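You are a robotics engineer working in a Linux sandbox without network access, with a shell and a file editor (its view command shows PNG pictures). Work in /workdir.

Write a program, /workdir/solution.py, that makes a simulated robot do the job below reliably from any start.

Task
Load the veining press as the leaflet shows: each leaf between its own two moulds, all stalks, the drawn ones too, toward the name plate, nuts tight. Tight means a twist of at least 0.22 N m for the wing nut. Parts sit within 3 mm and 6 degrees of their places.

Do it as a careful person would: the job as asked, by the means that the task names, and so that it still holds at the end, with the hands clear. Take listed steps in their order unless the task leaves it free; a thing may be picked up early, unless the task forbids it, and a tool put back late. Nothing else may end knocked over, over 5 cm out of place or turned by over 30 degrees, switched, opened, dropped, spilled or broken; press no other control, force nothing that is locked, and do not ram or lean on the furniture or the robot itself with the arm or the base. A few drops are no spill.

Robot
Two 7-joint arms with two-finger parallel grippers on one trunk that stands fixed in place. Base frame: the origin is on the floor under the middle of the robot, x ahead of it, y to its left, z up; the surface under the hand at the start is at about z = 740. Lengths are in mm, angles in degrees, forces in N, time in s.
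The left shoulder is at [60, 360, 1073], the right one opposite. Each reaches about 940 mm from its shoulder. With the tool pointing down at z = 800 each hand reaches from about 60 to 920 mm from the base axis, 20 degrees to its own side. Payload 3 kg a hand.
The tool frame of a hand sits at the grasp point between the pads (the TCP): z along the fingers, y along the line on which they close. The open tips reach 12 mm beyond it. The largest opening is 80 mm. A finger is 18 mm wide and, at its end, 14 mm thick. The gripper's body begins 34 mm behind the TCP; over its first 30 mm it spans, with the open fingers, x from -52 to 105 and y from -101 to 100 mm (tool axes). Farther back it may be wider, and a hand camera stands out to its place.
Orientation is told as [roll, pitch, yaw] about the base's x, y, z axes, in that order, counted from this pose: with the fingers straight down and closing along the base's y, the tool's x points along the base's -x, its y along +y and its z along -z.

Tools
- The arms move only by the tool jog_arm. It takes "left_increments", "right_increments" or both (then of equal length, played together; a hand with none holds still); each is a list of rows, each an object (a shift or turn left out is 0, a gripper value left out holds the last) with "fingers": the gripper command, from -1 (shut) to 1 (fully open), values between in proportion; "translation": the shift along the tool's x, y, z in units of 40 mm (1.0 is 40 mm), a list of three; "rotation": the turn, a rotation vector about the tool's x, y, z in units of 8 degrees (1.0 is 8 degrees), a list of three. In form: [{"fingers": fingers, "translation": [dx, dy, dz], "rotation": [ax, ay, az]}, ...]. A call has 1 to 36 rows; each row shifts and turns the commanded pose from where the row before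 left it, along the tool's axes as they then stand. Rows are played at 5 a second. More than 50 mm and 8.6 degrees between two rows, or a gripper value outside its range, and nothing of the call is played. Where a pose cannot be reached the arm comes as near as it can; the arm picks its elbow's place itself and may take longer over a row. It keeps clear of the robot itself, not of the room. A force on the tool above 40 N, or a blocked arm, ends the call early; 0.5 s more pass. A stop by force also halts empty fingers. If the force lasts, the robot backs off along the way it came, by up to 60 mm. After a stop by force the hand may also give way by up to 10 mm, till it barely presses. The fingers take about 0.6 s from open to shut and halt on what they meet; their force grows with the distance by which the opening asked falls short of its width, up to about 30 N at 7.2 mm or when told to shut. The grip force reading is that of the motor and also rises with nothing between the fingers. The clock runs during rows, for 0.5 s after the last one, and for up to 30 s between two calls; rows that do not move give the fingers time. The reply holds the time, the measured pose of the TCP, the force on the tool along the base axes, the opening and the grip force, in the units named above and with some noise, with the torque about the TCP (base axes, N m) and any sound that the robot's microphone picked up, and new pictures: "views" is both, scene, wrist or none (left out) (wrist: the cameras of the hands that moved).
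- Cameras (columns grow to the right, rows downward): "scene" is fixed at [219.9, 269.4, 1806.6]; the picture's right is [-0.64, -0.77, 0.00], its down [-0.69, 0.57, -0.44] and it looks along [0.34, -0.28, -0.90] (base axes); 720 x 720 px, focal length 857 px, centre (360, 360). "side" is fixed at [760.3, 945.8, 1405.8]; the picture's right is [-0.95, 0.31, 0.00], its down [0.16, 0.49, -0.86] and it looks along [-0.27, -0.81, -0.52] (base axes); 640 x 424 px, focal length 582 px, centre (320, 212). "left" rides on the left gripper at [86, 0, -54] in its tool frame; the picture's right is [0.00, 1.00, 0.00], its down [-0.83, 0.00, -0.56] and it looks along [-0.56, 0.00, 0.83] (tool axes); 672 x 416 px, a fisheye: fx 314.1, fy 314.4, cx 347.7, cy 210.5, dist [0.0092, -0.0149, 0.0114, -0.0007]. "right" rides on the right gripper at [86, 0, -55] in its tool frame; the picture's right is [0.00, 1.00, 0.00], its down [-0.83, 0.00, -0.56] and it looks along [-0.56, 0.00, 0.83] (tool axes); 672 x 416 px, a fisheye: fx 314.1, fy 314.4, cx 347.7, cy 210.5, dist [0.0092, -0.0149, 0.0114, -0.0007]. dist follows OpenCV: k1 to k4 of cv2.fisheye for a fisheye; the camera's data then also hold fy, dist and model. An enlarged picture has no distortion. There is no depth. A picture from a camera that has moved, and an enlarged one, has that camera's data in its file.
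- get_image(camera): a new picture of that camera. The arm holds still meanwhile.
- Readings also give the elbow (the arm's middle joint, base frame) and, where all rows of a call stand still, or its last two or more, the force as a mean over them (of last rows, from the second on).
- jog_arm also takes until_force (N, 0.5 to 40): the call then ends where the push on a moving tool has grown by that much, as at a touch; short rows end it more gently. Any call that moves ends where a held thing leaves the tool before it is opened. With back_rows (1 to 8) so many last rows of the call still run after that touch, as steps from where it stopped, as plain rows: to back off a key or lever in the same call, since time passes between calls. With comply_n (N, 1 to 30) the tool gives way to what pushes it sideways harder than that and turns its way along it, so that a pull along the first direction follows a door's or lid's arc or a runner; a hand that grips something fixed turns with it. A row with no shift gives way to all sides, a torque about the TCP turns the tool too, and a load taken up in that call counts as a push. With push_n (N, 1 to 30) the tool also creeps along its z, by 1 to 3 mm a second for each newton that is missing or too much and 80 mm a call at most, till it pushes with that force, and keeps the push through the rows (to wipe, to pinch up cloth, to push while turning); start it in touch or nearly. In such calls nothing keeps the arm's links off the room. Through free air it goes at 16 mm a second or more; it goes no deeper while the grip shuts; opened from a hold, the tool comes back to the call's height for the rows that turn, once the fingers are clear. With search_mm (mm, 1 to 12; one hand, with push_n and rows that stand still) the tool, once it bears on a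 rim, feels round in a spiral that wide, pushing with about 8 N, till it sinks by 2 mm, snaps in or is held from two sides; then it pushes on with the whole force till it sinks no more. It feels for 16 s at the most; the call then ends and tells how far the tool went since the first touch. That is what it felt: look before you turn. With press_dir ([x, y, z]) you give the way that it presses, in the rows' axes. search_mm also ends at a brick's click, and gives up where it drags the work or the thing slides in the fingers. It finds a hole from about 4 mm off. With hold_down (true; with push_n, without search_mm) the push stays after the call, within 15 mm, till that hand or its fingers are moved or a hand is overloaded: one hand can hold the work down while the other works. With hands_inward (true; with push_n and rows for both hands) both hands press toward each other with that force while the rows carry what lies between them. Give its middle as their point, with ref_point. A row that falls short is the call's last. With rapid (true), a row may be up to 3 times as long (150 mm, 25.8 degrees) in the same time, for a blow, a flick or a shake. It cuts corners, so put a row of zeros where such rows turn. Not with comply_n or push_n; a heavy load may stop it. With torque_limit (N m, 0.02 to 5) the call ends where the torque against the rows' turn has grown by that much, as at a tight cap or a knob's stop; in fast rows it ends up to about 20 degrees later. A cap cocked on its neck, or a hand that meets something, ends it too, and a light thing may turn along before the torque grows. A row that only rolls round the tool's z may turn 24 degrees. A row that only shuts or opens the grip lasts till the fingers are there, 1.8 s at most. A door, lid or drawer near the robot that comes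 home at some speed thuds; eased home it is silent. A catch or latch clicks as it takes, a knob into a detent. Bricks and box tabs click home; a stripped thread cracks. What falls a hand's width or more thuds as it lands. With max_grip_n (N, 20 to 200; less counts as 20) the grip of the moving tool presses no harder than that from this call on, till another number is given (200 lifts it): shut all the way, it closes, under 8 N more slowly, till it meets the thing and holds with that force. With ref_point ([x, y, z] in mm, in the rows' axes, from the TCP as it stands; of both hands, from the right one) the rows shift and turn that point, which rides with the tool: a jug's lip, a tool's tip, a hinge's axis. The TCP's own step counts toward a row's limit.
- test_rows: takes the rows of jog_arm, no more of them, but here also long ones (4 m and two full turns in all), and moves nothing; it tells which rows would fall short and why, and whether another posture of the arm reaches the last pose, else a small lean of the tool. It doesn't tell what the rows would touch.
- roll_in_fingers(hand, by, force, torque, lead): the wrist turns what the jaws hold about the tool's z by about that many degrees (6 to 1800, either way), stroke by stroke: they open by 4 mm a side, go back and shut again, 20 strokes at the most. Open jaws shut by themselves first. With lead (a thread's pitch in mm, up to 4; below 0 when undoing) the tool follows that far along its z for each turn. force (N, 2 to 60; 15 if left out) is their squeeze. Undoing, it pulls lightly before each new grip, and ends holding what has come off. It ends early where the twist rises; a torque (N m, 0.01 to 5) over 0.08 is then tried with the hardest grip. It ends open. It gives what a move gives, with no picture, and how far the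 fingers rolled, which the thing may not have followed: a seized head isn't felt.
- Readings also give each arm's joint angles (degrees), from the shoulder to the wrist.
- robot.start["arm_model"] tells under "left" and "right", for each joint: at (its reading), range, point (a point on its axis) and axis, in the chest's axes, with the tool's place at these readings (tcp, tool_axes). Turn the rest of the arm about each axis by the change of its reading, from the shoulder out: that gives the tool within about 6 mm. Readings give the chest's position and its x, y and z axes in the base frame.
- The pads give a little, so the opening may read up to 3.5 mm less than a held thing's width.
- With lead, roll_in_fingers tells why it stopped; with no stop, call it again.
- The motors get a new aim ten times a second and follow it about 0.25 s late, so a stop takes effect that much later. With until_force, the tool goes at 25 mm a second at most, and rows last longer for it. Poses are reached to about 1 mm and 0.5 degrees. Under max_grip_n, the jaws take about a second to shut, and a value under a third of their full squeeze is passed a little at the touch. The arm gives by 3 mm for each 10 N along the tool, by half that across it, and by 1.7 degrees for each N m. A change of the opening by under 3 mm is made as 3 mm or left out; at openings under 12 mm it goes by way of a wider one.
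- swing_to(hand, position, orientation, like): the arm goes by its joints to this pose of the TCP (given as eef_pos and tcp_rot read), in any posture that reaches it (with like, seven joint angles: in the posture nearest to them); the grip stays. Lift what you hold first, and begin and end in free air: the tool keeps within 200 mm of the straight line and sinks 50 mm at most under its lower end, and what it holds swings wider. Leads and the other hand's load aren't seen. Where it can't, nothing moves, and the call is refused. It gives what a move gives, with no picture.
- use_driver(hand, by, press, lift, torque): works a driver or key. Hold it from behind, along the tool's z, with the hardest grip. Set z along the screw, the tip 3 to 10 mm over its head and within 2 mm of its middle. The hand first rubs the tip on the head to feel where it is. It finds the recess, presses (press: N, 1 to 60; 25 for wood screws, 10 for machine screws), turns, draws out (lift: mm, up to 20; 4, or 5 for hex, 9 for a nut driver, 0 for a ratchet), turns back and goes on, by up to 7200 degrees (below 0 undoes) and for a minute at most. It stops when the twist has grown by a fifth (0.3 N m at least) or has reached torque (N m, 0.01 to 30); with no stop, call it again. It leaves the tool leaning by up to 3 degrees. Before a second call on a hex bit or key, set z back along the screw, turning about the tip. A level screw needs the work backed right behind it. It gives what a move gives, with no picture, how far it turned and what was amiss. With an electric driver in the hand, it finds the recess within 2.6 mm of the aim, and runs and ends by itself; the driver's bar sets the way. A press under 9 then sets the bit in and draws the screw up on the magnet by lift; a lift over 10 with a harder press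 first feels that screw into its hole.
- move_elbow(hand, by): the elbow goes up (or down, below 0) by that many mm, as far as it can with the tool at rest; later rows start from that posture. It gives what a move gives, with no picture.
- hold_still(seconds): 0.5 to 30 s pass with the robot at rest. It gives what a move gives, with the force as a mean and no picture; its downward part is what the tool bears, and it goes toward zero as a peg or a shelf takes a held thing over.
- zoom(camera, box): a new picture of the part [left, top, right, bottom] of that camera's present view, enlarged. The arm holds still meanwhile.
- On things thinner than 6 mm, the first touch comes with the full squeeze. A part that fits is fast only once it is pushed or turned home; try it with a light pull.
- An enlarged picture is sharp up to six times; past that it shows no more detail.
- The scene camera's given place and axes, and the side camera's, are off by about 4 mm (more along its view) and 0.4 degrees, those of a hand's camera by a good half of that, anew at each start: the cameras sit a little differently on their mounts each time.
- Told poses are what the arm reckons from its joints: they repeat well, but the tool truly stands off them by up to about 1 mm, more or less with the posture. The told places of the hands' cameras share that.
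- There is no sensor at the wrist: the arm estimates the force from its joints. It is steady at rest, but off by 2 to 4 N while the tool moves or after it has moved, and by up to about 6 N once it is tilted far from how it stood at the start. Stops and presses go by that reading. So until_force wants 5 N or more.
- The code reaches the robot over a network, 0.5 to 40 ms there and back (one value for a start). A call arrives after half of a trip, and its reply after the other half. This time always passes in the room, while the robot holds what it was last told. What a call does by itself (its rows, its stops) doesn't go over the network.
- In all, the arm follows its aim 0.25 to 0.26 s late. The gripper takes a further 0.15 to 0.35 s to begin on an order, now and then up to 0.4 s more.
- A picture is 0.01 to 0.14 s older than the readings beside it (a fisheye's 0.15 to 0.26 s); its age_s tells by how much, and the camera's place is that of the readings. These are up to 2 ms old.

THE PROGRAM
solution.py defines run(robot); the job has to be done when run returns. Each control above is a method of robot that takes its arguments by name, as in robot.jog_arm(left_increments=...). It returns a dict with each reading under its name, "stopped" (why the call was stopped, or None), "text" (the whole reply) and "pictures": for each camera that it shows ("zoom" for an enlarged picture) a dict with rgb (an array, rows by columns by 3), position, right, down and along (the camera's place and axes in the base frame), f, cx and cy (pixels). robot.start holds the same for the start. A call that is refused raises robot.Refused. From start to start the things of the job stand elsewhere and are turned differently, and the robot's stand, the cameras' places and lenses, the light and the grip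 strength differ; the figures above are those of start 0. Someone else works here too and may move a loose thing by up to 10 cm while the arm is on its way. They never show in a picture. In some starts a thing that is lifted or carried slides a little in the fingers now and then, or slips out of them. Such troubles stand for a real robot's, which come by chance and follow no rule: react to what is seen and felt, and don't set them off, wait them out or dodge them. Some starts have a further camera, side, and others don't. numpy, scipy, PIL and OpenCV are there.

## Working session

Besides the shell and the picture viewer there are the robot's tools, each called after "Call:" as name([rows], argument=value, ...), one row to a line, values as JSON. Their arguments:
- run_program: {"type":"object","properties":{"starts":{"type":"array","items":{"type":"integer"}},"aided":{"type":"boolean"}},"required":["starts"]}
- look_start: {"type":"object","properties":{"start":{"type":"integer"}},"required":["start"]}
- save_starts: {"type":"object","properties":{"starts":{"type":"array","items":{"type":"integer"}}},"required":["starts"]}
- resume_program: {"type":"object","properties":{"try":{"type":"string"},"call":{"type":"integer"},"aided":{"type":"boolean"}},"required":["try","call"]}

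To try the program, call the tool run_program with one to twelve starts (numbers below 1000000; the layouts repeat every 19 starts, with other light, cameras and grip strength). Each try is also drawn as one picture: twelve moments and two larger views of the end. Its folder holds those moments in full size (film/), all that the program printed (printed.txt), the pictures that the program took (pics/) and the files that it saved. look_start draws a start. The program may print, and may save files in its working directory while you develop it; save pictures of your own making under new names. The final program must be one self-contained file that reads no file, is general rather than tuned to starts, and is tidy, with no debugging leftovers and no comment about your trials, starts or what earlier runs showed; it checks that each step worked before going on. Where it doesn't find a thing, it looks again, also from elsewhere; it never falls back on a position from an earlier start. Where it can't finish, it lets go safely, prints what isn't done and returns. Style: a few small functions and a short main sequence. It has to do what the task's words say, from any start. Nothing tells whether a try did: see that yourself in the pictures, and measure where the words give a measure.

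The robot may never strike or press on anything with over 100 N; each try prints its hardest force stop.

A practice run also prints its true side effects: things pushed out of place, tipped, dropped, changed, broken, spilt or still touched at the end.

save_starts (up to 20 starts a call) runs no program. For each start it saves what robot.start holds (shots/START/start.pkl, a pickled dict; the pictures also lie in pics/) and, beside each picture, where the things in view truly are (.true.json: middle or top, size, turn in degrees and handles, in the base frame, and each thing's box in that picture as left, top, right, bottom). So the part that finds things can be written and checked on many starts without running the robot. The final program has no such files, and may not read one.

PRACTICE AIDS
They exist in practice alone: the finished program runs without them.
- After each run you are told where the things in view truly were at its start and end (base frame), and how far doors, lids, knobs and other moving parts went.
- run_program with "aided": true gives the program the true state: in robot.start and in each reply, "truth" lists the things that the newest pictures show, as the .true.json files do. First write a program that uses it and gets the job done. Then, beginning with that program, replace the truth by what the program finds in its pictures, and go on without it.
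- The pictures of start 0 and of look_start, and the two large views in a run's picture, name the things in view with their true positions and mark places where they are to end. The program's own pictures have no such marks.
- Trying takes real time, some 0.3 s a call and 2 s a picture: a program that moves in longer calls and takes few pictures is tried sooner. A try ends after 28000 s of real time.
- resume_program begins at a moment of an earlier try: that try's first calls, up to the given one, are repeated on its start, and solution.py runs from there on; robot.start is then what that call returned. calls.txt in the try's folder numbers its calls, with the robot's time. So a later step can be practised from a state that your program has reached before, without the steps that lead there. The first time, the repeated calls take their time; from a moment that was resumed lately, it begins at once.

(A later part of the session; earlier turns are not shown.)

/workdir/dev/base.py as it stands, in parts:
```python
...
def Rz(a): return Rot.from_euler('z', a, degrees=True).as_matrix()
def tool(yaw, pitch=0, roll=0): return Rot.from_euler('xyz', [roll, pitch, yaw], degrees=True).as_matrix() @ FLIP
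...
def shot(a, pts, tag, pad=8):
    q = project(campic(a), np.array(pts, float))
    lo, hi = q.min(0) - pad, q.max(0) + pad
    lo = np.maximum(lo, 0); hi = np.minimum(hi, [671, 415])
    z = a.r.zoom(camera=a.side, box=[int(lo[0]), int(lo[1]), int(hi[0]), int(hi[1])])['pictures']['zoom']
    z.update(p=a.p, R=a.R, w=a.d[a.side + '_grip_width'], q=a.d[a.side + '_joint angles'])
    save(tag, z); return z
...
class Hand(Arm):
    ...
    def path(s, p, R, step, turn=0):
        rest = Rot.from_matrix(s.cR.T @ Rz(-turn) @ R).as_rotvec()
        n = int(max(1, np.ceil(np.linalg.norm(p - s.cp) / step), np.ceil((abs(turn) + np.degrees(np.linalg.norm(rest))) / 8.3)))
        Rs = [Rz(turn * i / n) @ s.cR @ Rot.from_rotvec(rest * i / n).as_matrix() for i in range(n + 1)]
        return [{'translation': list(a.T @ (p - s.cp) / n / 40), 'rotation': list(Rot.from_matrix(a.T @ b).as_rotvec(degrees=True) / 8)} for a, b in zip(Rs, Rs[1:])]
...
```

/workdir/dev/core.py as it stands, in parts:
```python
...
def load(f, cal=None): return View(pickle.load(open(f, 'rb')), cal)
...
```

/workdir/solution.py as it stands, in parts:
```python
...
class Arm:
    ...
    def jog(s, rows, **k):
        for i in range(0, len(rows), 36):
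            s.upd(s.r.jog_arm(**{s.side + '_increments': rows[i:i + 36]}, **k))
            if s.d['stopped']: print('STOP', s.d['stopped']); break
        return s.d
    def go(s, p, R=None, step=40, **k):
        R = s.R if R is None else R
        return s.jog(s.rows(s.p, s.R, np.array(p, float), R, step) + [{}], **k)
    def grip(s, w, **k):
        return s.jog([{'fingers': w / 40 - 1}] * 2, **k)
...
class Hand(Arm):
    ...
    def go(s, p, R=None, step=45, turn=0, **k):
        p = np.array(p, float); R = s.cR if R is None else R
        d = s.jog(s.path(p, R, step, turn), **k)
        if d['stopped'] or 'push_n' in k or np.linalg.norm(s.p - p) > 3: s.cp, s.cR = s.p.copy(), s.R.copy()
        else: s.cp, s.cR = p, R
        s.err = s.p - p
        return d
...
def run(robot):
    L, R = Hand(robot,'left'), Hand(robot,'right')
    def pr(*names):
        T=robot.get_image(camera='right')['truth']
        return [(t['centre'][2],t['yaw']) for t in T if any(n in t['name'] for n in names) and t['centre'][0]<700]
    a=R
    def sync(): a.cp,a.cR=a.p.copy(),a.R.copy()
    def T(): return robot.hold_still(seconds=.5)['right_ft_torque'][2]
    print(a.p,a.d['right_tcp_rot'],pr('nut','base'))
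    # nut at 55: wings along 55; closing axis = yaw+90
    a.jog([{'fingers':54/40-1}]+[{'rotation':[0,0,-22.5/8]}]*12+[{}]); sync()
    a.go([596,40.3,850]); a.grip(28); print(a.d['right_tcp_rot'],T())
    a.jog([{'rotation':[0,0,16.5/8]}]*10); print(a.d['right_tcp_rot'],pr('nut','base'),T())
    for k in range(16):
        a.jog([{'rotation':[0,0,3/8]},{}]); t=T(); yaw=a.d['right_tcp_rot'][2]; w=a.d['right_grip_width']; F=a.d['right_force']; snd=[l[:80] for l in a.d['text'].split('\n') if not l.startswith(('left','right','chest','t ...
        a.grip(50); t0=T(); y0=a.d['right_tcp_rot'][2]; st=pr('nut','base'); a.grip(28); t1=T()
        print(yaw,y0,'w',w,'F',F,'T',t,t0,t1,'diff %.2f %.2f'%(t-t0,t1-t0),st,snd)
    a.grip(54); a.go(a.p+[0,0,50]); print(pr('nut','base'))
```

Call:
resume_program(try="runs/013_start0", call=267, aided=true)

```text
start 0: the program ran to its end; ended at 562 s after 123 calls; force stops 0; side effects: none; picture: runs/015_start0/film.png
truly, at the start (base frame, mm): veining press base middle [546.0, 26.0, 789.0], turned 16.0 degrees; blue lower mould middle [617.0, 183.0, 745.0], turned -91.0 degrees; wired rose leaf middle [703.0, -50.0, 755.0], turned -94.0 degrees; blue upper mould middle [718.0, -238.0, 745.0], turned -92.0 degrees; yellow lower mould middle [724.0, 222.0, 745.0], turned 89.0 degrees; wired round leaf middle [713.0, 98.0, 755.0], turned -94.0 degrees; yellow upper mould middle [542.0, -169.0, 745.0], turned -89.0 degrees; red lower mould middle [534.0, 273.0, 745.0], turned -94.0 degrees; wired willow leaf middle [708.0, 24.0, 755.0], turned -94.0 degrees; red upper mould middle [639.0, -199.0, 745.0], turned -94.0 degrees; press bar middle [814.0, -20.0, 746.0], turned -89.0 degrees; washer middle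 [798.0, 283.0, 757.0], turned -95.0 degrees; washer middle [808.0, -161.0, 757.0], turned -100.0 degrees; wing nut middle [793.0, 222.0, 759.0], turned -95.0 degrees; wing nut middle [798.0, -221.0, 759.0], turned -100.0 degrees; red rose pick middle [727.0, -477.0, 769.0], turned -90.0 degrees
truly, at the end (base frame, mm): veining press base middle [546.0, 26.0, 789.0], turned 16.0 degrees; blue lower mould middle [546.0, 26.0, 763.0], turned 16.0 degrees; wired rose leaf middle [552.0, 6.0, 766.0], turned 16.0 degrees; blue upper mould middle [546.0, 26.0, 773.0], turned 15.0 degrees; yellow lower mould middle [547.0, 26.0, 783.0], turned 16.0 degrees; wired round leaf middle [552.0, 7.0, 786.0], turned 16.0 degrees; yellow upper mould middle [546.0, 26.0, 793.0], turned 16.0 degrees; red lower mould middle [547.0, 26.0, 803.0], turned 16.0 degrees; wired willow leaf middle [551.0, 7.0, 806.0], turned 15.0 degrees; red upper mould middle [546.0, 26.0, 813.0], turned 16.0 degrees; press bar middle [546.0, 25.0, 824.0], turned -164.0 degrees; washer middle [792.0, 283.0, 757.0], turned -95.0 degrees; washer middle [597.0, 40.0, 830.0], turned -90.0 degrees; wing nut middle [785.0, 222.0, 759.0], turned -95.0 degrees; wing nut middle [596.0, 40.0, 842.0], turned -109.0 degrees; cork block middle [699.0, 24.0, 747.0], turned -94.0 degrees
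[596.1  39.9 851.2] [0.1, -0.1, -35.2] [(789.0, 16.0), (843.0, 55.0)]
[-0.1, 0.1, -124.9] -0.01
[0.0, -0.1, 70.5] [(789.0, 16.0), (842.0, -61.0)] 0.16
67.3 67.3 w 25.8 F [1.5, -1.6, -3.7] T 0.16 -0.05 -0.05 diff 0.21 0.00 [(789.0, 16.0), (842.0, -64.0)] []
64.5 64.1 w 28.5 F [2.1, -0.6, -0.8] T 0.09 0.01 -0.02 diff 0.08 -0.03 [(789.0, 16.0), (842.0, -64.0)] []
61.5 61.4 w 31.5 F [-1.0, 0.1, 0.6] T 0.07 0.06 0.06 diff 0.01 0.00 [(789.0, 16.0), (842.0, -71.0)] []
58.1 58.1 w 28.2 F [-0.7, 0.3, 0.0] T -0.12 -0.13 -0.14 diff 0.01 -0.01 [(789.0, 16.0), (842.0, -71.0)] []
55.3 55.3 w 28.5 F [0.0, 0.1, -0.5] T -0.15 -0.16 -0.15 diff 0.01 0.01 [(789.0, 16.0), (842.0, -76.0)] []
52.7 52.3 w 26.1 F [-0.2, -0.8, 0.7] T -0.09 -0.09 -0.09 diff 0.00 0.00 [(789.0, 16.0), (842.0, -79.0)] []
49.7 49.3 w 25.5 F [0.5, -0.5, -0.7] T -0.04 -0.04 -0.05 diff 0.00 -0.01 [(789.0, 16.0), (842.0, -82.0)] []
46.7 46.2 w 21.9 F [1.0, -1.1, -0.9] T -0.02 -0.02 -0.02 diff 0.00 0.00 [(789.0, 16.0), (842.0, -90.0)] []
43.2 43.2 w 28.5 F [1.0, -0.4, -2.0] T 0.14 0.11 0.11 diff 0.03 0.00 [(789.0, 16.0), (842.0, -90.0)] []
40.0 40.0 w 28.5 F [0.1, 0.6, -0.6] T -0.03 -0.03 -0.03 diff 0.00 0.00 [(789.0, 16.0), (842.0, -90.0)] []
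37.4 37.0 w 25.8 F [-0.1, 0.5, -0.2] T -0.04 -0.05 -0.05 diff 0.01 0.00 [(789.0, 16.0), (842.0, -94.0)] []
34.6 34.1 w 25.8 F [0.3, 0.2, -1.2] T 0.21 -0.06 -0.07 diff 0.27 -0.01 [(789.0, 16.0), (842.0, -97.0)] []
31.4 31.0 w 25.5 F [0.3, -0.2, -3.0] T -0.01 -0.01 -0.01 diff 0.00 0.00 [(789.0, 16.0), (842.0, -100.0)] []
28.4 28.2 w 28.5 F [-0.1, 0.0, -0.5] T 0.03 -0.07 -0.12 diff 0.10 -0.05 [(789.0, 16.0), (842.0, -100.0)] []
25.5 24.9 w 26.1 F [0.1, -0.4, -0.6] T -0.05 -0.06 -0.06 diff 0.01 0.00 [(789.0, 16.0), (842.0, -106.0)] []
22.5 21.9 w 26.1 F [0.5, -0.8, -1.0] T 0.21 -0.07 -0.08 diff 0.28 -0.01 [(789.0, 16.0), (842.0, -109.0)] []
[(789.0, 16.0), (842.0, -109.0)]
```

```bash
cd /workdir; python3 - <<'E'
s=open('solution.py').read()
i=s.index("    for k in range(16):"); j=s.index("    a.grip(54); a.go(a.p+[0,0,50])")
s=s[:i]+'''    for k in range(36):
        a.jog([{'rotation':[0,0,4/8]},{},{}]); t=T(); yaw=a.d['right_tcp_rot'][2]; w=a.d['right_grip_width']; F=a.d['right_force']; snd=[l[:80] for l in a.d['text'].split('\\n') if not l.startswith(('left','right','chest','time'))]
        print(yaw,'w',w,a.d['right_gripper_force'],'F',F,'T',t,[x[1] for x in pr('nut','base')],snd)
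    a.grip(54); print('released',T())
'''+s[j:]
open('solution.py','w').write(s)
E
```

```text
(no output)
```

Call:
resume_program(try="runs/013_start0", call=267, aided=true)

```text
start 0: the program ran to its end; ended at 537 s after 121 calls; force stops 0; side effects: none; picture: runs/016_start0/film.png
truly, at the start (base frame, mm): veining press base middle [546.0, 26.0, 789.0], turned 16.0 degrees; blue lower mould middle [617.0, 183.0, 745.0], turned -91.0 degrees; wired rose leaf middle [703.0, -50.0, 755.0], turned -94.0 degrees; blue upper mould middle [718.0, -238.0, 745.0], turned -92.0 degrees; yellow lower mould middle [724.0, 222.0, 745.0], turned 89.0 degrees; wired round leaf middle [713.0, 98.0, 755.0], turned -94.0 degrees; yellow upper mould middle [542.0, -169.0, 745.0], turned -89.0 degrees; red lower mould middle [534.0, 273.0, 745.0], turned -94.0 degrees; wired willow leaf middle [708.0, 24.0, 755.0], turned -94.0 degrees; red upper mould middle [639.0, -199.0, 745.0], turned -94.0 degrees; press bar middle [814.0, -20.0, 746.0], turned -89.0 degrees; washer middle [798.0, 283.0, 757.0], turned -95.0 degrees; washer middle [808.0, -161.0, 757.0], turned -100.0 degrees; wing nut middle [793.0, 222.0, 759.0], turned -95.0 degrees; wing nut middle [798.0, -221.0, 759.0], turned -100.0 degrees; red rose pick middle [727.0, -477.0, 769.0], turned -90.0 degrees
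truly, at the end (base frame, mm): veining press base middle [537.0, 33.0, 789.0], turned 18.0 degrees; blue lower mould middle [537.0, 33.0, 763.0], turned 18.0 degrees; blue upper mould middle [537.0, 33.0, 773.0], turned 17.0 degrees; yellow lower mould middle [537.0, 33.0, 783.0], turned 18.0 degrees; wired round leaf middle [544.0, 15.0, 786.0], turned 18.0 degrees; yellow upper mould middle [537.0, 33.0, 793.0], turned 18.0 degrees; red lower mould middle [538.0, 33.0, 803.0], turned 18.0 degrees; wired willow leaf middle [544.0, 15.0, 806.0], turned 18.0 degrees; red upper mould middle [537.0, 33.0, 813.0], turned 18.0 degrees; press bar middle [537.0, 33.0, 824.0], turned -162.0 degrees; washer middle [792.0, 283.0, 757.0], turned -95.0 degrees; washer middle [587.0, 49.0, 830.0], turned -88.0 degrees; wing nut middle [785.0, 222.0, 759.0], turned -95.0 degrees; wing nut middle [587.0, 48.0, 842.0], turned -121.0 degrees; cork block middle [699.0, 24.0, 747.0], turned -94.0 degrees; nut board middle [789.0, 247.0, 748.0], turned -95.0 degrees
[596.1  39.9 851.2] [0.1, -0.1, -35.2] [(789.0, 16.0), (843.0, 55.0)]
[-0.2, 0.1, -124.8] 0.03
[0.2, -0.1, 70.0] [(789.0, 16.0), (842.0, -61.0)] 0.06
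66.1 w 31.8 0.1 F [0.6, 0.2, -0.8] T 0.05 [16.0, -65.0] []
62.1 w 28.2 0.0 F [0.4, 0.0, -0.2] T 0.02 [16.0, -70.0] []
58.5 w 25.5 8.3 F [0.7, -0.3, -0.6] T 0.01 [16.0, -73.0] []
54.5 w 25.8 7.2 F [0.0, -0.7, -1.3] T 0.0 [16.0, -77.0] []
50.3 w 25.8 7.6 F [1.6, -0.7, -1.2] T 0.14 [16.0, -81.0] []
46.6 w 26.1 8.3 F [0.2, -0.3, 0.1] T 0.13 [16.0, -84.0] []
42.3 w 25.8 7.6 F [-0.4, 0.6, -0.2] T -0.17 [16.0, -89.0] []
38.4 w 26.4 8.3 F [-0.9, -1.5, -0.2] T 0.21 [16.0, -92.0] []
34.3 w 29.1 0.0 F [-1.3, -0.2, -0.2] T -0.05 [16.0, -96.0] []
30.6 w 28.2 1.8 F [-1.1, -0.3, 0.1] T -0.11 [16.0, -100.0] []
26.3 w 27.9 0.5 F [-0.2, 0.7, -0.6] T 0.0 [16.0, -103.0] []
22.5 w 26.4 9.6 F [0.0, -0.3, -0.1] T 0.17 [16.0, -108.0] []
18.1 w 29.1 0.0 F [0.0, -0.4, -0.8] T -0.07 [16.0, -111.0] []
14.4 w 27.9 0.0 F [0.1, -0.7, -0.2] T 0.01 [16.0, -121.0] []
10.1 w 27.9 0.3 F [-0.6, -1.3, -1.6] T 0.04 [16.0, -121.0] []
6.7 w 26.7 11.7 F [0.6, -1.5, -1.1] T 0.55 [16.0, -123.0] []
4.5 w 27.6 13.3 F [3.6, -2.1, -0.8] T 1.31 [16.0, -123.0] []
-1.4 w 30.9 8.7 F [2.8, 0.2, -1.3] T 0.23 [14.0, -125.0] []
-5.1 w 31.8 11.1 F [7.6, 0.1, -3.0] T 0.28 [14.0, -125.0] []
-9.2 w 32.7 13.1 F [9.1, -1.5, -3.0] T 0.37 [14.0, -125.0] []
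-13.1 w 33.3 15.5 F [13.0, 0.8, -3.6] T 0.4 [14.0, -125.0] []
-17.5 w 33.6 16.1 F [14.4, -0.6, -3.2] T 0.48 [13.0, -126.0] []
-21.3 w 33.0 13.7 F [15.2, -5.1, -1.2] T 0.31 [13.0, -126.0] []
-25.7 w 32.4 13.0 F [15.0, -5.6, -1.4] T 0.39 [13.0, -126.0] []
-29.9 w 31.5 10.0 F [17.6, -2.4, -2.5] T 0.17 [13.0, -126.0] []
-33.6 w 31.2 9.5 F [17.5, -4.3, -1.6] T 0.34 [14.0, -125.0] []
-38.0 w 27.6 0.1 F [14.2, -5.7, -0.7] T 0.24 [14.0, -125.0] []
-41.7 w 27.3 0.1 F [7.1, -0.6, -1.7] T 0.05 [17.0, -122.0] []
-46.0 w 27.6 0.1 F [6.3, -3.5, 0.1] T 0.1 [17.0, -122.0] []
-49.8 w 27.9 0.1 F [7.3, -5.2, 0.3] T 0.15 [17.0, -122.0] []
-53.6 w 28.2 0.0 F [5.7, -8.4, 0.9] T 0.26 [17.0, -122.0] []
-57.8 w 28.2 0.0 F [5.7, -10.1, 1.1] T 0.28 [17.0, -122.0] []
-61.7 w 28.2 0.5 F [4.5, -11.1, 2.6] T 0.2 [17.0, -122.0] []
-65.8 w 28.2 0.4 F [5.8, -10.1, 1.8] T 0.27 [17.0, -122.0] []
-69.6 w 28.2 0.6 F [4.0, -11.4, 4.4] T 0.2 [18.0, -122.0] []
-73.8 w 28.5 1.3 F [0.9, -14.9, 6.9] T 0.17 [18.0, -121.0] []
released 0.04
[(789.0, 18.0), (842.0, -121.0)]
```

```bash
cd /workdir; cat dev/base.py > solution.py; cat >> solution.py <<'E'
def run(robot):
    L, R = Hand(robot,'left'), Hand(robot,'right')
    def pr(*names):
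        T=robot.get_image(camera='right')['truth']
        return [t['yaw'] for t in T if any(n in t['name'] for n in names) and t['centre'][0]<700]
    a=R
    def sync(): a.cp,a.cR=a.p.copy(),a.R.copy()
    def T(): return robot.hold_still(seconds=.5)['right_ft_torque'][2]
    a.jog([{'fingers':54/40-1}]+[{'rotation':[0,0,-22.5/8]}]*12+[{}]); sync()
    a.go([596,40.3,855.5]); a.grip(0); print(a.p,a.d['right_tcp_rot'],T(),a.d['right_grip_width'])
    shot(a,[a.p+a.R@np.array(x) for x in ([25,-25,0],[25,25,0],[-25,-25,10],[-25,25,40])],'flat')
    a.jog([{'rotation':[0,0,11/8]}]*10); print(a.d['right_tcp_rot'],pr('nut','base'),T(),a.d['right_grip_width'])
    for k in range(22):
        a.jog([{'rotation':[0,0,5/8]},{},{}]); t=T(); yaw=a.d['right_tcp_rot'][2]; w=a.d['right_grip_width']; F=a.d['right_force']; snd=[l[:80] for l in a.d['text'].split('\n') if not l.startswith(('left','right','chest','time'))]
        print(yaw,'w',w,a.d['right_gripper_force'],'F',F,'T',t,pr('nut','base'),snd)
    a.grip(54); print('released',T())
    a.go(a.p+[0,0,50]); print(pr('nut','base'))
E
```

```text
(no output)
```

Call:
resume_program(try="runs/013_start0", call=267, aided=true)

```text
start 0: the program ran to its end; ended at 499 s after 79 calls; force stops 0; side effects: none; picture: runs/017_start0/film.png
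truly, at the start (base frame, mm): veining press base middle [546.0, 26.0, 789.0], turned 16.0 degrees; blue lower mould middle [617.0, 183.0, 745.0], turned -91.0 degrees; wired rose leaf middle [703.0, -50.0, 755.0], turned -94.0 degrees; blue upper mould middle [718.0, -238.0, 745.0], turned -92.0 degrees; yellow lower mould middle [724.0, 222.0, 745.0], turned 89.0 degrees; wired round leaf middle [713.0, 98.0, 755.0], turned -94.0 degrees; yellow upper mould middle [542.0, -169.0, 745.0], turned -89.0 degrees; red lower mould middle [534.0, 273.0, 745.0], turned -94.0 degrees; wired willow leaf middle [708.0, 24.0, 755.0], turned -94.0 degrees; red upper mould middle [639.0, -199.0, 745.0], turned -94.0 degrees; press bar middle [814.0, -20.0, 746.0], turned -89.0 degrees; washer middle [798.0, 283.0, 757.0], turned -95.0 degrees; washer middle [808.0, -161.0, 757.0], turned -100.0 degrees; wing nut middle [793.0, 222.0, 759.0], turned -95.0 degrees; wing nut middle [798.0, -221.0, 759.0], turned -100.0 degrees; red rose pick middle [727.0, -477.0, 769.0], turned -90.0 degrees
truly, at the end (base frame, mm): veining press base middle [546.0, 25.0, 789.0], turned 14.0 degrees; blue lower mould middle [545.0, 25.0, 763.0], turned 15.0 degrees; wired rose leaf middle [551.0, 5.0, 766.0], turned 14.0 degrees; blue upper mould middle [546.0, 25.0, 773.0], turned 14.0 degrees; yellow lower mould middle [546.0, 25.0, 783.0], turned 15.0 degrees; wired round leaf middle [551.0, 6.0, 786.0], turned 14.0 degrees; yellow upper mould middle [546.0, 25.0, 793.0], turned 15.0 degrees; red lower mould middle [546.0, 25.0, 803.0], turned 15.0 degrees; wired willow leaf middle [550.0, 6.0, 806.0], turned 14.0 degrees; red upper mould middle [546.0, 25.0, 813.0], turned 15.0 degrees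; press bar middle [546.0, 24.0, 824.0], turned -165.0 degrees; washer middle [792.0, 283.0, 757.0], turned -95.0 degrees; washer middle [596.0, 38.0, 830.0], turned -91.0 degrees; wing nut middle [785.0, 222.0, 759.0], turned -95.0 degrees; wing nut middle [596.0, 37.0, 842.0], turned -122.0 degrees; cork block middle [699.0, 24.0, 747.0], turned -94.0 degrees
[596.3  40.2 854.6] [0.0, 0.1, -124.9] -0.05 3.0
[0.1, -0.2, 125.5] [16.0, -54.0] 0.22 3.0
120.6 w 3.3 30.1 F [-1.3, 0.4, -5.5] T 0.22 [16.0, -59.0] []
115.5 w 3.3 29.9 F [-1.3, 0.4, -4.5] T 0.27 [16.0, -64.0] []
110.7 w 3.3 30.0 F [-0.4, 0.2, -4.2] T 0.23 [16.0, -68.0] []
105.9 w 3.3 29.9 F [0.3, -0.1, -4.1] T 0.19 [16.0, -73.0] []
100.7 w 3.3 30.0 F [-0.1, -0.3, -3.6] T 0.19 [16.0, -78.0] []
95.9 w 3.3 30.2 F [0.2, 0.1, -3.1] T 0.2 [16.0, -83.0] []
90.9 w 3.3 29.8 F [-0.6, 0.7, -2.5] T 0.31 [16.0, -88.0] []
85.6 w 3.3 29.5 F [0.1, -1.0, -2.4] T 0.26 [16.0, -93.0] []
80.8 w 3.3 29.7 F [-0.8, 0.3, -2.5] T 0.23 [16.0, -98.0] []
75.8 w 3.3 29.8 F [0.4, 0.0, -3.7] T 0.2 [16.0, -103.0] []
70.8 w 3.3 29.7 F [-0.8, 0.4, -3.6] T 0.23 [16.0, -108.0] []
65.9 w 3.3 29.9 F [-0.8, -0.8, -3.5] T 0.19 [16.0, -113.0] []
60.9 w 3.6 30.5 F [-0.6, -0.5, -4.3] T 0.26 [16.0, -117.0] []
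56.1 w 3.9 30.1 F [-1.1, 0.1, -3.9] T 0.48 [16.0, -120.0] []
51.2 w 5.4 29.9 F [-0.7, -0.5, -4.3] T 0.62 [16.0, -120.0] []
46.2 w 6.9 29.8 F [1.6, 1.5, -5.7] T 0.67 [16.0, -120.0] []
41.5 w 8.4 30.1 F [0.2, -0.5, -4.7] T 0.63 [16.0, -120.0] []
36.5 w 10.2 30.3 F [-0.3, 0.3, -2.1] T 0.73 [16.0, -120.0] []
32.0 w 12.0 30.4 F [-0.3, -0.2, -1.6] T 0.96 [16.0, -120.0] []
26.9 w 14.7 29.7 F [-0.1, 0.7, -0.5] T 0.88 [16.0, -120.0] []
22.2 w 16.5 29.8 F [0.1, -2.3, -0.9] T 0.99 [15.0, -121.0] []
17.4 w 18.6 30.3 F [4.1, -3.8, -0.9] T 1.17 [14.0, -122.0] []
released -0.09
[14.0, -122.0]
```

```bash
cd /workdir; cat > dev/lay.py <<'E'
import json,glob,pickle,numpy as np
def things(s):
    T={}
    for f in sorted(glob.glob(f'shots/{s}/pics/*.true.json')):
        for t in json.load(open(f)):
            T[t['name'],tuple(t['centre'])]=t
    return list(T.values())
E
python3 - <<'E'
import sys; sys.path.insert(0,'dev')
from lay import *; from core import *
from collections import defaultdict
sz=defaultdict(set)
for s in range(19):
    for t in things(s): sz[t['name']].add(tuple(t['size']))
for k,v in sz.items(): print(k,v)
def sd(P,t):
    q=np.abs((P-np.array(t['centre'][:2]))@Rz(t['yaw'])[:2,:2])-np.array(t['size'][:2])/2
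    return np.linalg.norm(np.maximum(q,0),axis=-1)+np.minimum(q.max(-1),0)
for s in range(19):
    T=things(s); out=[]
    for t in T:
        if 'mould' in t['name']:
            g=[]
            for off in (-14,14):
                P=np.array([[off+x,y*28] for x in (-9,0,9) for y in (-1,1)])@Rz(t['yaw'])[:2,:2].T+t['centre'][:2]
                g.append(min((sd(P,o).min(),o['name']) for o in T if o is not t))
            if min(g)[0]<24: out.append(f"{t['name'][:8]}:{g[0][0]:.0f}/{g[1][0]:.0f} {min(g)[1][:8]}")
    print(s,out,[(t['name'],t['centre'][:2]) for t in T if not any(k in t['name'] for k in ('mould','leaf','nut','washer','bar','base')) and t['centre'][1]>-380])
E
```

```text
Traceback (most recent call last):
  File "<stdin>", line 6, in <module>
  File "/workdir/dev/lay.py", line 6, in things
    T[t['name'],tuple(t['centre'])]=t
      ~^^^^^^^^
TypeError: string indices must be integers, not 'str'
```

```bash
cd /workdir; cat dev/base.py > solution.py; cat >> solution.py <<'E'
def run(robot):
    L, R = Hand(robot,'left'), Hand(robot,'right')
    for a,p,Rt,turn in ((R,[600,0,800],tool(0),0),(R,[900,50,770],tool(0),0),(R,[550,50,850],tool(-120),-120),(R,[550,50,850],tool(-100),260),(L,[550,100,850],tool(110),110),(L,[550,100,850],tool(110),-250)):
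        rows=a.path(np.array(p,float),Rt,45,turn)
        d=robot.test_rows(**{a.side+'_increments':rows[:36]}); print(len(rows),{k:v for k,v in d.items() if k!='pictures'})
    print(robot.test_rows(right_increments=[{'translation':[-3,5,4],'rotation':[0,0,10]},{'rotation':[0,0,10]}]))
    d=robot.zoom(camera='left',box=[0,0,672,416])['pictures']['zoom']; print({k:(v if k!='rgb' else v.shape) for k,v in d.items()})
    d=robot.zoom(camera='left',box=[0,0,200,100])['pictures']['zoom']; print({k:(v if k!='rgb' else v.shape) for k,v in d.items()})
    d=robot.zoom(camera='scene',box=[0,0,200,100])['pictures']['zoom']; print({k:(v if k!='rgb' else v.shape) for k,v in d.items()})
E
```

```text
(no output)
```

Call:
run_program(starts=[0], aided=true)

```text
start 0: the program ran to its end; ended at 0 s after 10 calls; force stops 0; side effects: none; picture: runs/018_start0/film.png
truly, at the start (base frame, mm): veining press base middle [546.0, 26.0, 789.0], turned 16.0 degrees; blue lower mould middle [617.0, 183.0, 745.0], turned -91.0 degrees; wired rose leaf middle [703.0, -50.0, 755.0], turned -94.0 degrees; blue upper mould middle [718.0, -238.0, 745.0], turned -92.0 degrees; yellow lower mould middle [724.0, 222.0, 745.0], turned 89.0 degrees; wired round leaf middle [713.0, 98.0, 755.0], turned -94.0 degrees; yellow upper mould middle [542.0, -169.0, 745.0], turned -89.0 degrees; red lower mould middle [534.0, 273.0, 745.0], turned -94.0 degrees; wired willow leaf middle [708.0, 24.0, 755.0], turned -94.0 degrees; red upper mould middle [639.0, -199.0, 745.0], turned -94.0 degrees; press bar middle [814.0, -20.0, 746.0], turned -89.0 degrees; washer middle [798.0, 283.0, 757.0], turned -95.0 degrees; washer middle [808.0, -161.0, 757.0], turned -100.0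 degrees; wing nut middle [793.0, 222.0, 759.0], turned -95.0 degrees; wing nut middle [798.0, -221.0, 759.0], turned -100.0 degrees; red rose pick middle [727.0, -477.0, 769.0], turned -90.0 degrees
truly, at the end (base frame, mm): veining press base middle [546.0, 26.0, 789.0], turned 16.0 degrees; blue lower mould middle [617.0, 183.0, 745.0], turned -91.0 degrees; wired rose leaf middle [703.0, -50.0, 755.0], turned -94.0 degrees; blue upper mould middle [718.0, -238.0, 745.0], turned -92.0 degrees; yellow lower mould middle [724.0, 222.0, 745.0], turned 89.0 degrees; wired round leaf middle [713.0, 98.0, 755.0], turned -94.0 degrees; yellow upper mould middle [542.0, -169.0, 745.0], turned -89.0 degrees; red lower mould middle [534.0, 273.0, 745.0], turned -94.0 degrees; wired willow leaf middle [708.0, 24.0, 755.0], turned -94.0 degrees; red upper mould middle [639.0, -199.0, 745.0], turned -94.0 degrees; press bar middle [814.0, -20.0, 746.0], turned -89.0 degrees; washer middle [798.0, 283.0, 757.0], turned -95.0 degrees; washer middle [808.0, -161.0, 757.0], turned -100.0 degrees; wing nut middle [793.0, 222.0, 759.0], turned -95.0 degrees; wing nut middle [798.0, -221.0, 759.0], turned -100.0 degrees; red rose pick middle [727.0, -477.0, 769.0], turned -90.0 degrees
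ow lower mould', 'centre': [724.0, 222.0, 745.0], 'size': [138.0, 56.0, 10.0], 'yaw': 89.0, 'tilt': 0, 'foot_top_z': [740.0, 750.0]}, {'name': 'wired round leaf', 'centre': [713.0, 98.0, 755.0], 'size': [44.0, 84.0, 5.0], 'yaw': -94.0, 'tilt': 0, 'foot_top_z': [752.0, 757.0]}, {'name': 'yellow upper mould', 'centre': [542.0, -169.0, 745.0], 'size': [138.0, 56.0, 10.0], 'yaw': -89.0, 'tilt': 0, 'foot_top_z': [740.0, 750.0]}, {'name': 'red lower mould', 'centre': [534.0, 273.0, 745.0], 'size': [138.0, 56.0, 10.0], 'yaw': -94.0, 'tilt': 0, 'foot_top_z': [740.0, 750.0]}, {'name': 'wired willow leaf', 'centre': [708.0, 24.0, 755.0], 'size': [17.0, 84.0, 5.0], 'yaw': -94.0, 'tilt': 0, 'foot_top_z': [752.0, 757.0]}, {'name': 'red upper mould', 'centre': [639.0, -199.0, 745.0], 'size': [138.0, 56.0, 10.0], 'yaw': -94.0, 'tilt': 0, 'foot_top_z': [740.0, 750.0]}, {'name': 'press bar', 'centre': [814.0, -20.0, 746.0], 'size': [138.0, 32.0, 12.0], 'yaw': -89.0, 'tilt': 0, 'foot_top_z': [740.0, 752.0]}, {'name': 'washer', 'centre': [798.0, 283.0, 757.0], 'size': [22.0, 22.0, 2.0], 'yaw': -95.0, 'tilt': 0, 'foot_top_z': [756.0, 758.0]}, {'name': 'washer', 'centre': [808.0, -161.0, 757.0], 'size': [22.0, 22.0, 2.0], 'yaw': -100.0, 'tilt': 0, 'foot_top_z': [756.0, 758.0]}, {'name': 'wing nut', 'centre': [793.0, 222.0, 759.0], 'size': [40.0, 16.0, 22.0], 'yaw': -95.0, 'tilt': 0, 'foot_top_z': [748.0, 770.0]}, {'name': 'wing nut', 'centre': [798.0, -221.0, 759.0], 'size': [40.0, 16.0, 22.0], 'yaw': -100.0, 'tilt': 0, 'foot_top_z': [748.0, 770.0]}, {'name': 'red rose pick', 'centre': [727.0, -477.0, 769.0], 'size': [39.0, 42.0, 41.0], 'yaw': -90.0, 'tilt': 0, 'foot_top_z': [748.0, 789.0]}], 'pictures': {}}
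{'position': array([ 329.7,  584.2, 1139.4]), 'right': array([-1.e-03,  1.e+00, -3.e-04]), 'down': array([0.8269, 0.0009, 0.5623]), 'along': array([ 5.623e-01,  3.000e-04, -8.269e-01]), 'f': 156.7, 'cx': 335.8, 'cy': 335.8, 'age_s': 0.234, 'rgb': (672, 672, 3)}
{'position': array([ 329.7,  584.2, 1139.4]), 'right': array([-1.e-03,  1.e+00, -2.e-04]), 'down': array([0.8269, 0.0009, 0.5623]), 'along': array([ 5.623e-01,  3.000e-04, -8.269e-01]), 'f': 384.6, 'cx': 824.6, 'cy': 824.6, 'age_s': 0.244, 'rgb': (672, 672, 3)}
{'position': array([ 219.9,  269.4, 1806.6]), 'right': array([-0.6351, -0.7724,  0.    ]), 'down': array([-0.6941,  0.5707, -0.4387]), 'along': array([ 0.3388, -0.2786, -0.8986]), 'f': 3085.0, 'cx': 1296.0, 'cy': 1296.0, 'age_s': 0.093, 'rgb': (720, 720, 3)}
```

```bash
cd /workdir; sed "s/'truth': .*//" runs/018_start0/printed.txt | cut -c1-700 | head -8; head -c 300 shots/0/pics/000_scene.true.json; cat > dev/lay.py <<'E'
import json,glob,pickle,numpy as np
def things(s):
    T={}
    for f in sorted(glob.glob(f'shots/{s}/pics/*.true.json')):
        d=json.load(open(f))
        for t in (d if isinstance(d,list) else d['things']):
            T[t['name'],tuple(t['centre'])]=t
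    return list(T.values())
E
python3 - <<'E'
import sys; sys.path.insert(0,'dev')
from lay import *; from core import *
from collections import defaultdict
sz=defaultdict(set)
for s in range(19):
    for t in things(s): sz[t['name']].add(tuple(t['size']))
for k,v in sz.items(): print(k,v)
def sd(P,t):
    q=np.abs((P-np.array(t['centre'][:2]))@Rz(t['yaw'])[:2,:2])-np.array(t['size'][:2])/2
    return np.linalg.norm(np.maximum(q,0),axis=-1)+np.minimum(q.max(-1),0)
for s in range(19):
    T=things(s); out=[]
    for t in T:
        if 'mould' in t['name']:
            g=[]
            for off in (-14,14):
                P=np.array([[off+x,y*28] for x in (-9,0,9) for y in (-1,1)])@Rz(t['yaw'])[:2,:2].T+t['centre'][:2]
                g.append(min((sd(P,o).min(),o['name']) for o in T if o is not t))
            if min(g)[0]<24: out.append(f"{t['name'][:8]}:{g[0][0]:.0f}/{g[1][0]:.0f} {min(g)[1][:8]}")
    print(s,out,[(t['name'],t['centre'][:2]) for t in T if not any(k in t['name'] for k in ('mould','leaf','nut','washer','bar','base')) and t['centre'][1]>-380])
E
```

```text
9 {'stopped': None, 'text': 'every row is in reach', 'every row is in reach': '', 
14 {'stopped': None, 'text': 'right hand would fall short: row 11, 12, 13, 14 (row 11: the arm is stretched; short by 19.0 mm and 0.0 degrees; no clear posture reaches the last pose from here)', 'right hand would fall short': 'row 11, 12, 13, 14 (row 11: the arm is stretched; short by 19.0 mm and 0.0 degrees; no clear posture reaches the last pose from here)', 
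15 {'stopped': None, 'text': 'right hand would fall short: row 15 (row 15: joint 7 at its end (1 is at the shoulder); short by 4.0 mm and 1.0 degrees; another posture of the arm reaches the last pose)', 'right hand would fall short': 'row 15 (row 15: joint 7 at its end (1 is at the shoulder); short by 4.0 mm and 1.0 degrees; another posture of the arm reaches the last pose)', 
32 {'stopped': None, 'text': 'every row is in reach', 'every row is in reach': '', 
14 {'stopped': None, 'text': 'every row is in reach', 'every row is in reach': '', 
31 {'stopped': None, 'text': 'every row is in reach', 'every row is in reach': '', 
{'stopped': None, 'text': 'right hand would fall short: row 2 (row 2: joint 7 at its end (1 is at the shoulder); short by 0.0 mm and 26.0 degrees; another posture of the arm reaches the last pose)', 'right hand would fall short': 'row 2 (row 2: joint 7 at its end (1 is at the shoulder); short by 0.0 mm and 26.0 degrees; another posture of the arm reaches the last pose)', 
{'position': array([ 329.7,  584.2, 1139.4]), 'right': array([-1.e-03,  1.e+00, -3.e-04]), 'down': array([0.8269, 0.0009, 0.5623]), 'along': array([ 5.623e-01,  3.000e-04, -8.269e-01]), 'f': 156.7, 'cx': 335.8, 'cy': 335.8, 'age_s': 0.234, 'rgb': (672, 672, 3)}
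{"time_s": 0.0, "things": [{"name": "veining press base", "centre": [546.0, 26.0, 789.0], "size": [170.0, 90.0, 98.0], "yaw": 16.0, "tilt": 0, "foot_top_z": [740.0, 838.0], "box": [277, 375, 422, 499]}, {"name": "blue lower mould", "centre": [617.0, 183.0, 745.0], "size": [138.0, 56.0, 10.0], "yaw":veining press base {(170.0, 90.0, 98.0)}
blue lower mould {(138.0, 56.0, 10.0)}
wired rose leaf {(33.0, 84.0, 5.0)}
blue upper mould {(138.0, 56.0, 10.0)}
yellow lower mould {(138.0, 56.0, 10.0)}
wired round leaf {(44.0, 84.0, 5.0)}
yellow upper mould {(138.0, 56.0, 10.0)}
red lower mould {(138.0, 56.0, 10.0)}
wired willow leaf {(17.0, 84.0, 5.0)}
red upper mould {(138.0, 56.0, 10.0)}
press bar {(138.0, 32.0, 12.0)}
washer {(22.0, 22.0, 2.0)}
wing nut {(40.0, 16.0, 22.0)}
red rose pick {(39.0, 42.0, 41.0)}
cork block {(215.0, 46.0, 14.0)}
0 ['red uppe:24/25 blue upp'] []
1 ['blue low:18/19 yellow l', 'yellow l:19/19 blue low'] [('cork block', [698.0, 230.0])]
2 [] [('red rose pick', [777.0, -377.0])]
3 [] [('red rose pick', [727.0, -377.0])]
4 [] [('cork block', [667.0, 198.0])]
5 [] [('cork block', [591.0, 161.0])]
6 [] []
7 ['red uppe:24/32 blue upp'] [('red rose pick', [677.0, -377.0])]
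8 [] [('cork block', [692.0, 129.0])]
9 ['yellow l:27/19 blue low'] [('red rose pick', [727.0, -377.0])]
10 [] [('cork block', [733.0, 227.0])]
11 [] [('cork block', [697.0, 86.0])]
12 [] [('cork block', [717.0, 230.0])]
13 ['blue upp:21/19 red uppe', 'red uppe:22/20 blue upp'] [('cork block', [753.0, 47.0])]
14 [] [('cork block', [698.0, 30.0])]
15 [] []
16 [] [('red rose pick', [677.0, -327.0])]
17 ['yellow l:21/27 blue low'] [('cork block', [700.0, 100.0])]
18 [] []
```

```bash
cd /workdir; df -h . | tail -1; mkdir -p src; cat > src/a_head.py <<'E'
"""Loads the veining press: six moulds with three leaves between them, the bar, washers and nuts.

Poses are 4 x 4 matrices in the base frame, in mm and degrees. A part's own frame lies in the middle
of its underside, x along its length; stalks and the name plate are on its -y side.
"""
from dataclasses import dataclass, field
from itertools import product

import cv2
import numpy as np
from numpy.linalg import inv, norm
from scipy.optimize import least_squares, minimize
from scipy.spatial.transform import Rotation


class Trouble(Exception):
    """A step did not work."""


# ---------------------------------------------------------------- geometry

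DOWN = np.diag([-1.0, 1.0, -1.0, 1.0])


def pose(at=(0, 0, 0), yaw=0, pitch=0, roll=0):
    T = np.eye(4)
    T[:3, :3] = Rotation.from_euler("xyz", [roll, pitch, yaw], degrees=True).as_matrix()
    T[:3, 3] = at
    return T


def nudge(x):
    """The pose made of a shift x[:3] and a rotation vector x[3:]."""
    T = np.eye(4)
    T[:3, :3], T[:3, 3] = cv2.Rodrigues(np.radians(x[3:6]))[0], x[:3]
    return T


def step_between(A, B):
    """The shift and rotation vector that lead from A to B, in A's axes."""
    D = inv(A) @ B
    return np.r_[D[:3, 3], Rotation.from_matrix(D[:3, :3]).as_rotvec(degrees=True)]


def carry(T, points):
    return np.asarray(points, float) @ T[:3, :3].T + T[:3, 3]


def raised(T, by):
    return pose((0, 0, by)) @ T


def at_height(T, z):
    return raised(T, z - T[2, 3])


def bearing(v):
    return np.degrees(np.arctan2(v[1], v[0]))


def yaw_of(T):
    return bearing(T[:, 1]) - 90


def tilt_of(T):
    return np.degrees(np.arccos(np.clip(T[2, 2], -1, 1)))


def wrap(angle, middle=0):
    return (angle - middle + 180) % 360 - 180 + middle


def box(x, y, z):
    return np.array(list(product(x, y, z)), float)


def ring(radius, z, x=0, count=36):
    a = np.arange(count) * 2 * np.pi / count
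    return np.c_[x + radius * np.cos(a), radius * np.sin(a), np.full(count, z)]


def grid(xs, ys, z):
    x, y = np.meshgrid(xs, ys)
    return np.dstack([x, y, np.full(x.shape, z)])

E
cat > src/c_view.py <<'E'

# ---------------------------------------------------------------- pictures

def camera_pose(picture):
    T = np.eye(4)
    T[:3] = np.transpose([picture[k] for k in ("right", "down", "along", "position")])
    return T


class View:
    """An enlarged picture of a hand camera."""

    def __init__(self, arm, picture):
        self.arm, self.told = arm, camera_pose(picture)
        self.focal, self.centre = picture["f"], np.array([picture["cx"], picture["cy"]]) - 0.5
        self.image = cv2.GaussianBlur(np.log(picture["rgb"].astype(np.float32) + 12), (0, 0), 1)
        self.fingers = [carry(arm.pose, f) for f in fingers(arm.width)]

    @property
    def camera(self):
        return self.told @ self.arm.mount_error

    def project(self, points):
        v = carry(inv(self.camera), points)
        return self.centre + self.focal * v[..., :2] / np.maximum(v[..., 2:], 1)

    def sample(self, pixels):
        """Log colours at these pixels; NaN outside the picture."""
        return cv2.remap(self.image, pixels.astype(np.float32), None, cv2.INTER_LINEAR, borderValue=[np.nan] * 3)

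    def tint(self, points):
        """Redness, yellowness and brightness at these points, counted from the table's."""
        r, g, b = np.moveaxis(self.sample(self.project(points)) - self.arm.table_colour, -1, 0)
        return np.dstack([r - g, g - b, (r + g + b) / 3])

E
cat > src/e_arm.py <<'E'

# ---------------------------------------------------------------- arms

class Arm:
    """One arm with its gripper and its camera."""

    def __init__(self, robot, side):
        self.robot, self.side, self.sign = robot, side, 1 if side == "left" else -1
        self.shoulder = np.array(robot.start["arm_model"][side]["point"][0][:2])
        self.read(robot.start)
        self.aim = self.pose
        self.lens = robot.start["pictures"][side]
        self.mount = inv(self.pose) @ camera_pose(self.lens)
        self.mount_error, self.table_colour = np.eye(4), np.zeros(3)

    def read(self, reply):
        roll, pitch, yaw = reply[self.side + "_tcp_rot"]
        self.pose = pose(reply[self.side + "_eef_pos"], yaw, pitch, roll) @ DOWN
        self.width = reply[self.side + "_grip_width"]
        self.last_joint = reply[self.side + "_joint angles"][6]

    def distance(self, T):
        return norm(T[:2, 3] - self.shoulder)

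    def wrist(self, T, near=WRIST_MIDDLE):
        """About what the last joint reads at this pose of the tool."""
        return wrap(self.sign * (yaw_of(T) - bearing(T[:2, 3] - self.shoulder)), near)

    def rows(self, start, goal, wrist, step, turn_step):
        """Rows of a straight move, turning the way that keeps the last joint in its range."""
        swing = wrap(bearing(goal[:2, 3] - self.shoulder) - bearing(start[:2, 3] - self.shoulder))
        turn = self.sign * (self.wrist(goal) - self.wrist(start, wrist)) + swing
        if abs(wrap(turn)) < 10 and norm(goal[:2, 3] - start[:2, 3]) < 30:
            turn = wrap(turn)
        lean = step_between(pose(yaw=turn) @ start, goal) * [0, 0, 0, 1, 1, 1]
        shift = goal[:3, 3] - start[:3, 3]
        count = int(max(norm(shift) / step, (abs(turn) + norm(lean)) / turn_step)) + 1
        path = []
        for part in np.linspace(0, 1, count + 1):
            path.append(pose(yaw=part * turn) @ start @ nudge(part * lean))
            path[-1][:3, 3] = start[:3, 3] + part * shift
        steps = [step_between(a, b) for a, b in zip(path, path[1:])]
        return [{"translation": list(s[:3] / 40), "rotation": list(s[3:] / 8)} for s in steps]

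    def jog(self, rows, **options):
        """Plays the rows; returns why they were stopped, if they were."""
        for first in range(0, len(rows), 36):
            reply = self.robot.jog_arm(**{self.side + "_increments": rows[first:first + 36]}, **options)
            self.read(reply)
            if reply["stopped"]:
                self.aim = self.pose
                return reply["stopped"]

    def go(self, goal, step=40, until_force=None):
        """A straight move; with until_force it ends at a touch and says so."""
        rows = self.rows(self.aim, goal, self.last_joint, step, 8)
        if until_force:
            stopped = self.jog(rows, until_force=until_force)
        else:
            stopped = self.jog(rows + [{}])
            if stopped:
                raise Trouble(f"the {self.side} arm was {stopped}")
        if not stopped:
            miss = step_between(goal, self.pose)
            self.aim = goal @ nudge(miss * np.where(abs(miss) > [1.2] * 3 + [0.6] * 3, 1, 0.5))
        return bool(stopped)

    def travel(self, goal, height):
        """Up to that height, across and down."""
        if self.aim[2, 3] < height - 3:
            self.go(at_height(self.aim, height))
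        self.go(at_height(goal, max(height, goal[2, 3])))
        if goal[2, 3] < height:
            self.go(goal)

    def reaches(self, *goals):
        rows, start, wrist = [], self.aim, self.last_joint
        for goal in goals:
            rows += self.rows(start, goal, wrist, 200, 50)
            start, wrist = goal, self.wrist(goal)
        return "in reach" in self.robot.test_rows(**{self.side + "_increments": rows})["text"]

    def grip(self, opening):
        self.jog([{"fingers": min(opening, 80) / 40 - 1}, {}])

    def look(self, points):
        """An enlarged picture of these points."""
        v = carry(inv(self.pose @ self.mount @ self.mount_error), points)
        off_axis = norm(v[:, :2], axis=1, keepdims=True) + 1e-9
        pixels = self.lens["f"] * np.arctan2(off_axis, v[:, 2:]) * v[:, :2] / off_axis
        pixels += [self.lens["cx"], self.lens["cy"]]
        size = np.array(self.lens["rgb"].shape[1::-1])
        low, high = np.clip(pixels.min(0) - 8, 0, size - 40), np.clip(pixels.max(0) + 8, 40, size)
        reply = self.robot.zoom(camera=self.side, box=[int(n) for n in (*low, *high)])
        return View(self, reply["pictures"]["zoom"])

E
cat > dev/collect.py <<'E'
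WRIST_MIDDLE=-45
def fingers(w): return [np.vstack([box((-9,9),(s*w/2,s*(w/2+14)),(12,)),box((-11,11),(s*w/2,s*(w/2+26)),(-34,))]) for s in (-1,1)]
#SPLIT
import pickle
LOG=[]
_init=View.__init__
def init(self,arm,pic):
    _init(self,arm,pic); p=dict(pic); p['rgb']=cv2.imencode('.png',pic['rgb'])[1]
    self.rec=dict(pic=p,side=arm.side,pose=arm.pose,width=arm.width); LOG.append(self.rec)
View.__init__=init
def run(robot):
    L,R=Arm(robot,'left'),Arm(robot,'right'); T={}
    z=robot.zoom
    def zoom(**k):
        d=z(**k)
        for t in d['truth']: T[t['name'],t['centre'][1]//100 if t['name'] in('washer','wing nut','nut board') else 0]=t
        return d
    class P:
        def __getattr__(s,n): return zoom if n=='zoom' else getattr(robot,n)
    L.robot=R.robot=P()
    def tag(v,*t): v.rec['tag']=t
    home={L:pose((380,480,1050))@DOWN,R:pose((380,-330,1050))@DOWN}
    for a,y in ((L,330),(R,-30)):
        for x in (600,370):
            a.travel(pose((x,y,1135))@DOWN,885)
            tag(a.look(box((x-100,x+340),(y-320,y+320),(740,))),'survey')
        a.travel(home[a],885)
    b=T['veining press base',0]; B=pose((*b['centre'][:2],740),b['yaw'])
    for a in (L,R):
        m=min((B@pose(yaw=k) for k in (0,180)),key=lambda M:abs(a.wrist(M@DOWN)+45))
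        for yaw,pitch,roll,off,h in ((90,0,0,(-45,0),160),(0,0,0,(0,70),240),(0,-25,0,(-60,0),190),(0,20,0,(60,0),160),(0,0,25,(0,-50),165),(-90,0,0,(-45,0),160)):
            a.travel(m@pose(yaw=yaw)@pose((*off,h),0,pitch,roll)@DOWN,885)
            tag(a.look(carry(B,np.vstack([box((-100,100),(-60,60),(0,)),box((-62,62),(-10,10),(100,))]))),'cal')
        mine=[t for t in T.values() if not any(k in t['name'] for k in ('base','pick','board')) and t['centre'][1]>-300 and (t['centre'][1]>60)==(a is L)]
        for t in mine:
            c=np.array(t['centre']); r=max(t['size'])/2+20
            pts=carry(pose(c,t['yaw']),box(*[(-s/2-18,s/2+18) for s in t['size'][:2]],(0,)))
            if t['name']=='wing nut':
                for yaw in (-55,0,55):
                    a.travel(pose((*c[:2],840),yaw)@pose((-35,0,0))@DOWN,840); tag(a.look(c+box((-30,30),(-30,30),(-10,12))),'nut',t)
                a.go(at_height(a.aim,900))
            else:
                d=c[:2]-a.shoulder; p=a.shoulder+d*min(1,740/norm(d))
                a.travel(pose((*p,900))@DOWN,885); tag(a.look(pts),'close',t)
        a.travel(home[a],885)
    pickle.dump(dict(views=LOG,truth=list(T.values())),open('views.pkl','wb'))
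E
(cat src/a_head.py; sed '/#SPLIT/,$d' dev/collect.py; cat src/c_view.py src/e_arm.py; sed '1,/#SPLIT/d' dev/collect.py) > solution.py; python3 -c "import solution"
```

```text
/dev/vda        252G  2.0G   80G   3% /
```

Call:
run_program(starts=[20], aided=true)

```text
start 20: the program ran to its end; ended at 95 s after 76 calls; force stops 0; side effects: none; picture: runs/019_start20/film.png
truly, at the start (base frame, mm): veining press base middle [530.0, 234.0, 789.0], turned 125.0 degrees; blue lower mould middle [590.0, 466.0, 745.0], turned -89.0 degrees; wired rose leaf middle [680.0, 156.0, 755.0], turned -90.0 degrees; blue upper mould middle [678.0, -39.0, 745.0], turned -82.0 degrees; yellow lower mould middle [666.0, 432.0, 745.0], turned -88.0 degrees; wired round leaf middle [680.0, 304.0, 755.0], turned -90.0 degrees; yellow upper mould middle [445.0, 9.0, 745.0], turned -57.0 degrees; red lower mould middle [488.0, 487.0, 745.0], turned -73.0 degrees; wired willow leaf middle [680.0, 230.0, 755.0], turned -90.0 degrees; red upper mould middle [572.0, 49.0, 745.0], turned -92.0 degrees; press bar middle [757.0, 250.0, 746.0], turned -90.0 degrees; washer middle [747.0, 462.0, 757.0], turned -82.0 degrees; washer middle [761.0, 47.0, 757.0], turned -88.0 degrees; wing nut middle [756.0, 402.0, 759.0], turned -82.0 degrees; wing nut middle [741.0, -6.0, 750.0], turned -93.0 degrees; red rose pick middle [677.0, -277.0, 769.0], turned -90.0 degrees
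truly, at the end (base frame, mm): veining press base middle [530.0, 234.0, 789.0], turned 125.0 degrees; blue lower mould middle [590.0, 466.0, 745.0], turned -89.0 degrees; wired rose leaf middle [680.0, 156.0, 755.0], turned -90.0 degrees; blue upper mould middle [678.0, -39.0, 745.0], turned -82.0 degrees; yellow lower mould middle [666.0, 432.0, 745.0], turned -88.0 degrees; wired round leaf middle [680.0, 304.0, 755.0], turned -90.0 degrees; yellow upper mould middle [445.0, 9.0, 745.0], turned -57.0 degrees; red lower mould middle [488.0, 487.0, 745.0], turned -73.0 degrees; wired willow leaf middle [680.0, 230.0, 755.0], turned -90.0 degrees; red upper mould middle [572.0, 49.0, 745.0], turned -92.0 degrees; press bar middle [757.0, 250.0, 746.0], turned -90.0 degrees; washer middle [747.0, 462.0, 757.0], turned -82.0 degrees; washer middle [761.0, 47.0, 757.0], turned -88.0 degrees; wing nut middle [756.0, 402.0, 759.0], turned -82.0 degrees; wing nut middle [741.0, -6.0, 750.0], turned -93.0 degrees; wreath arc middle [505.0, -395.0, 751.0], turned 0.0 degrees
```

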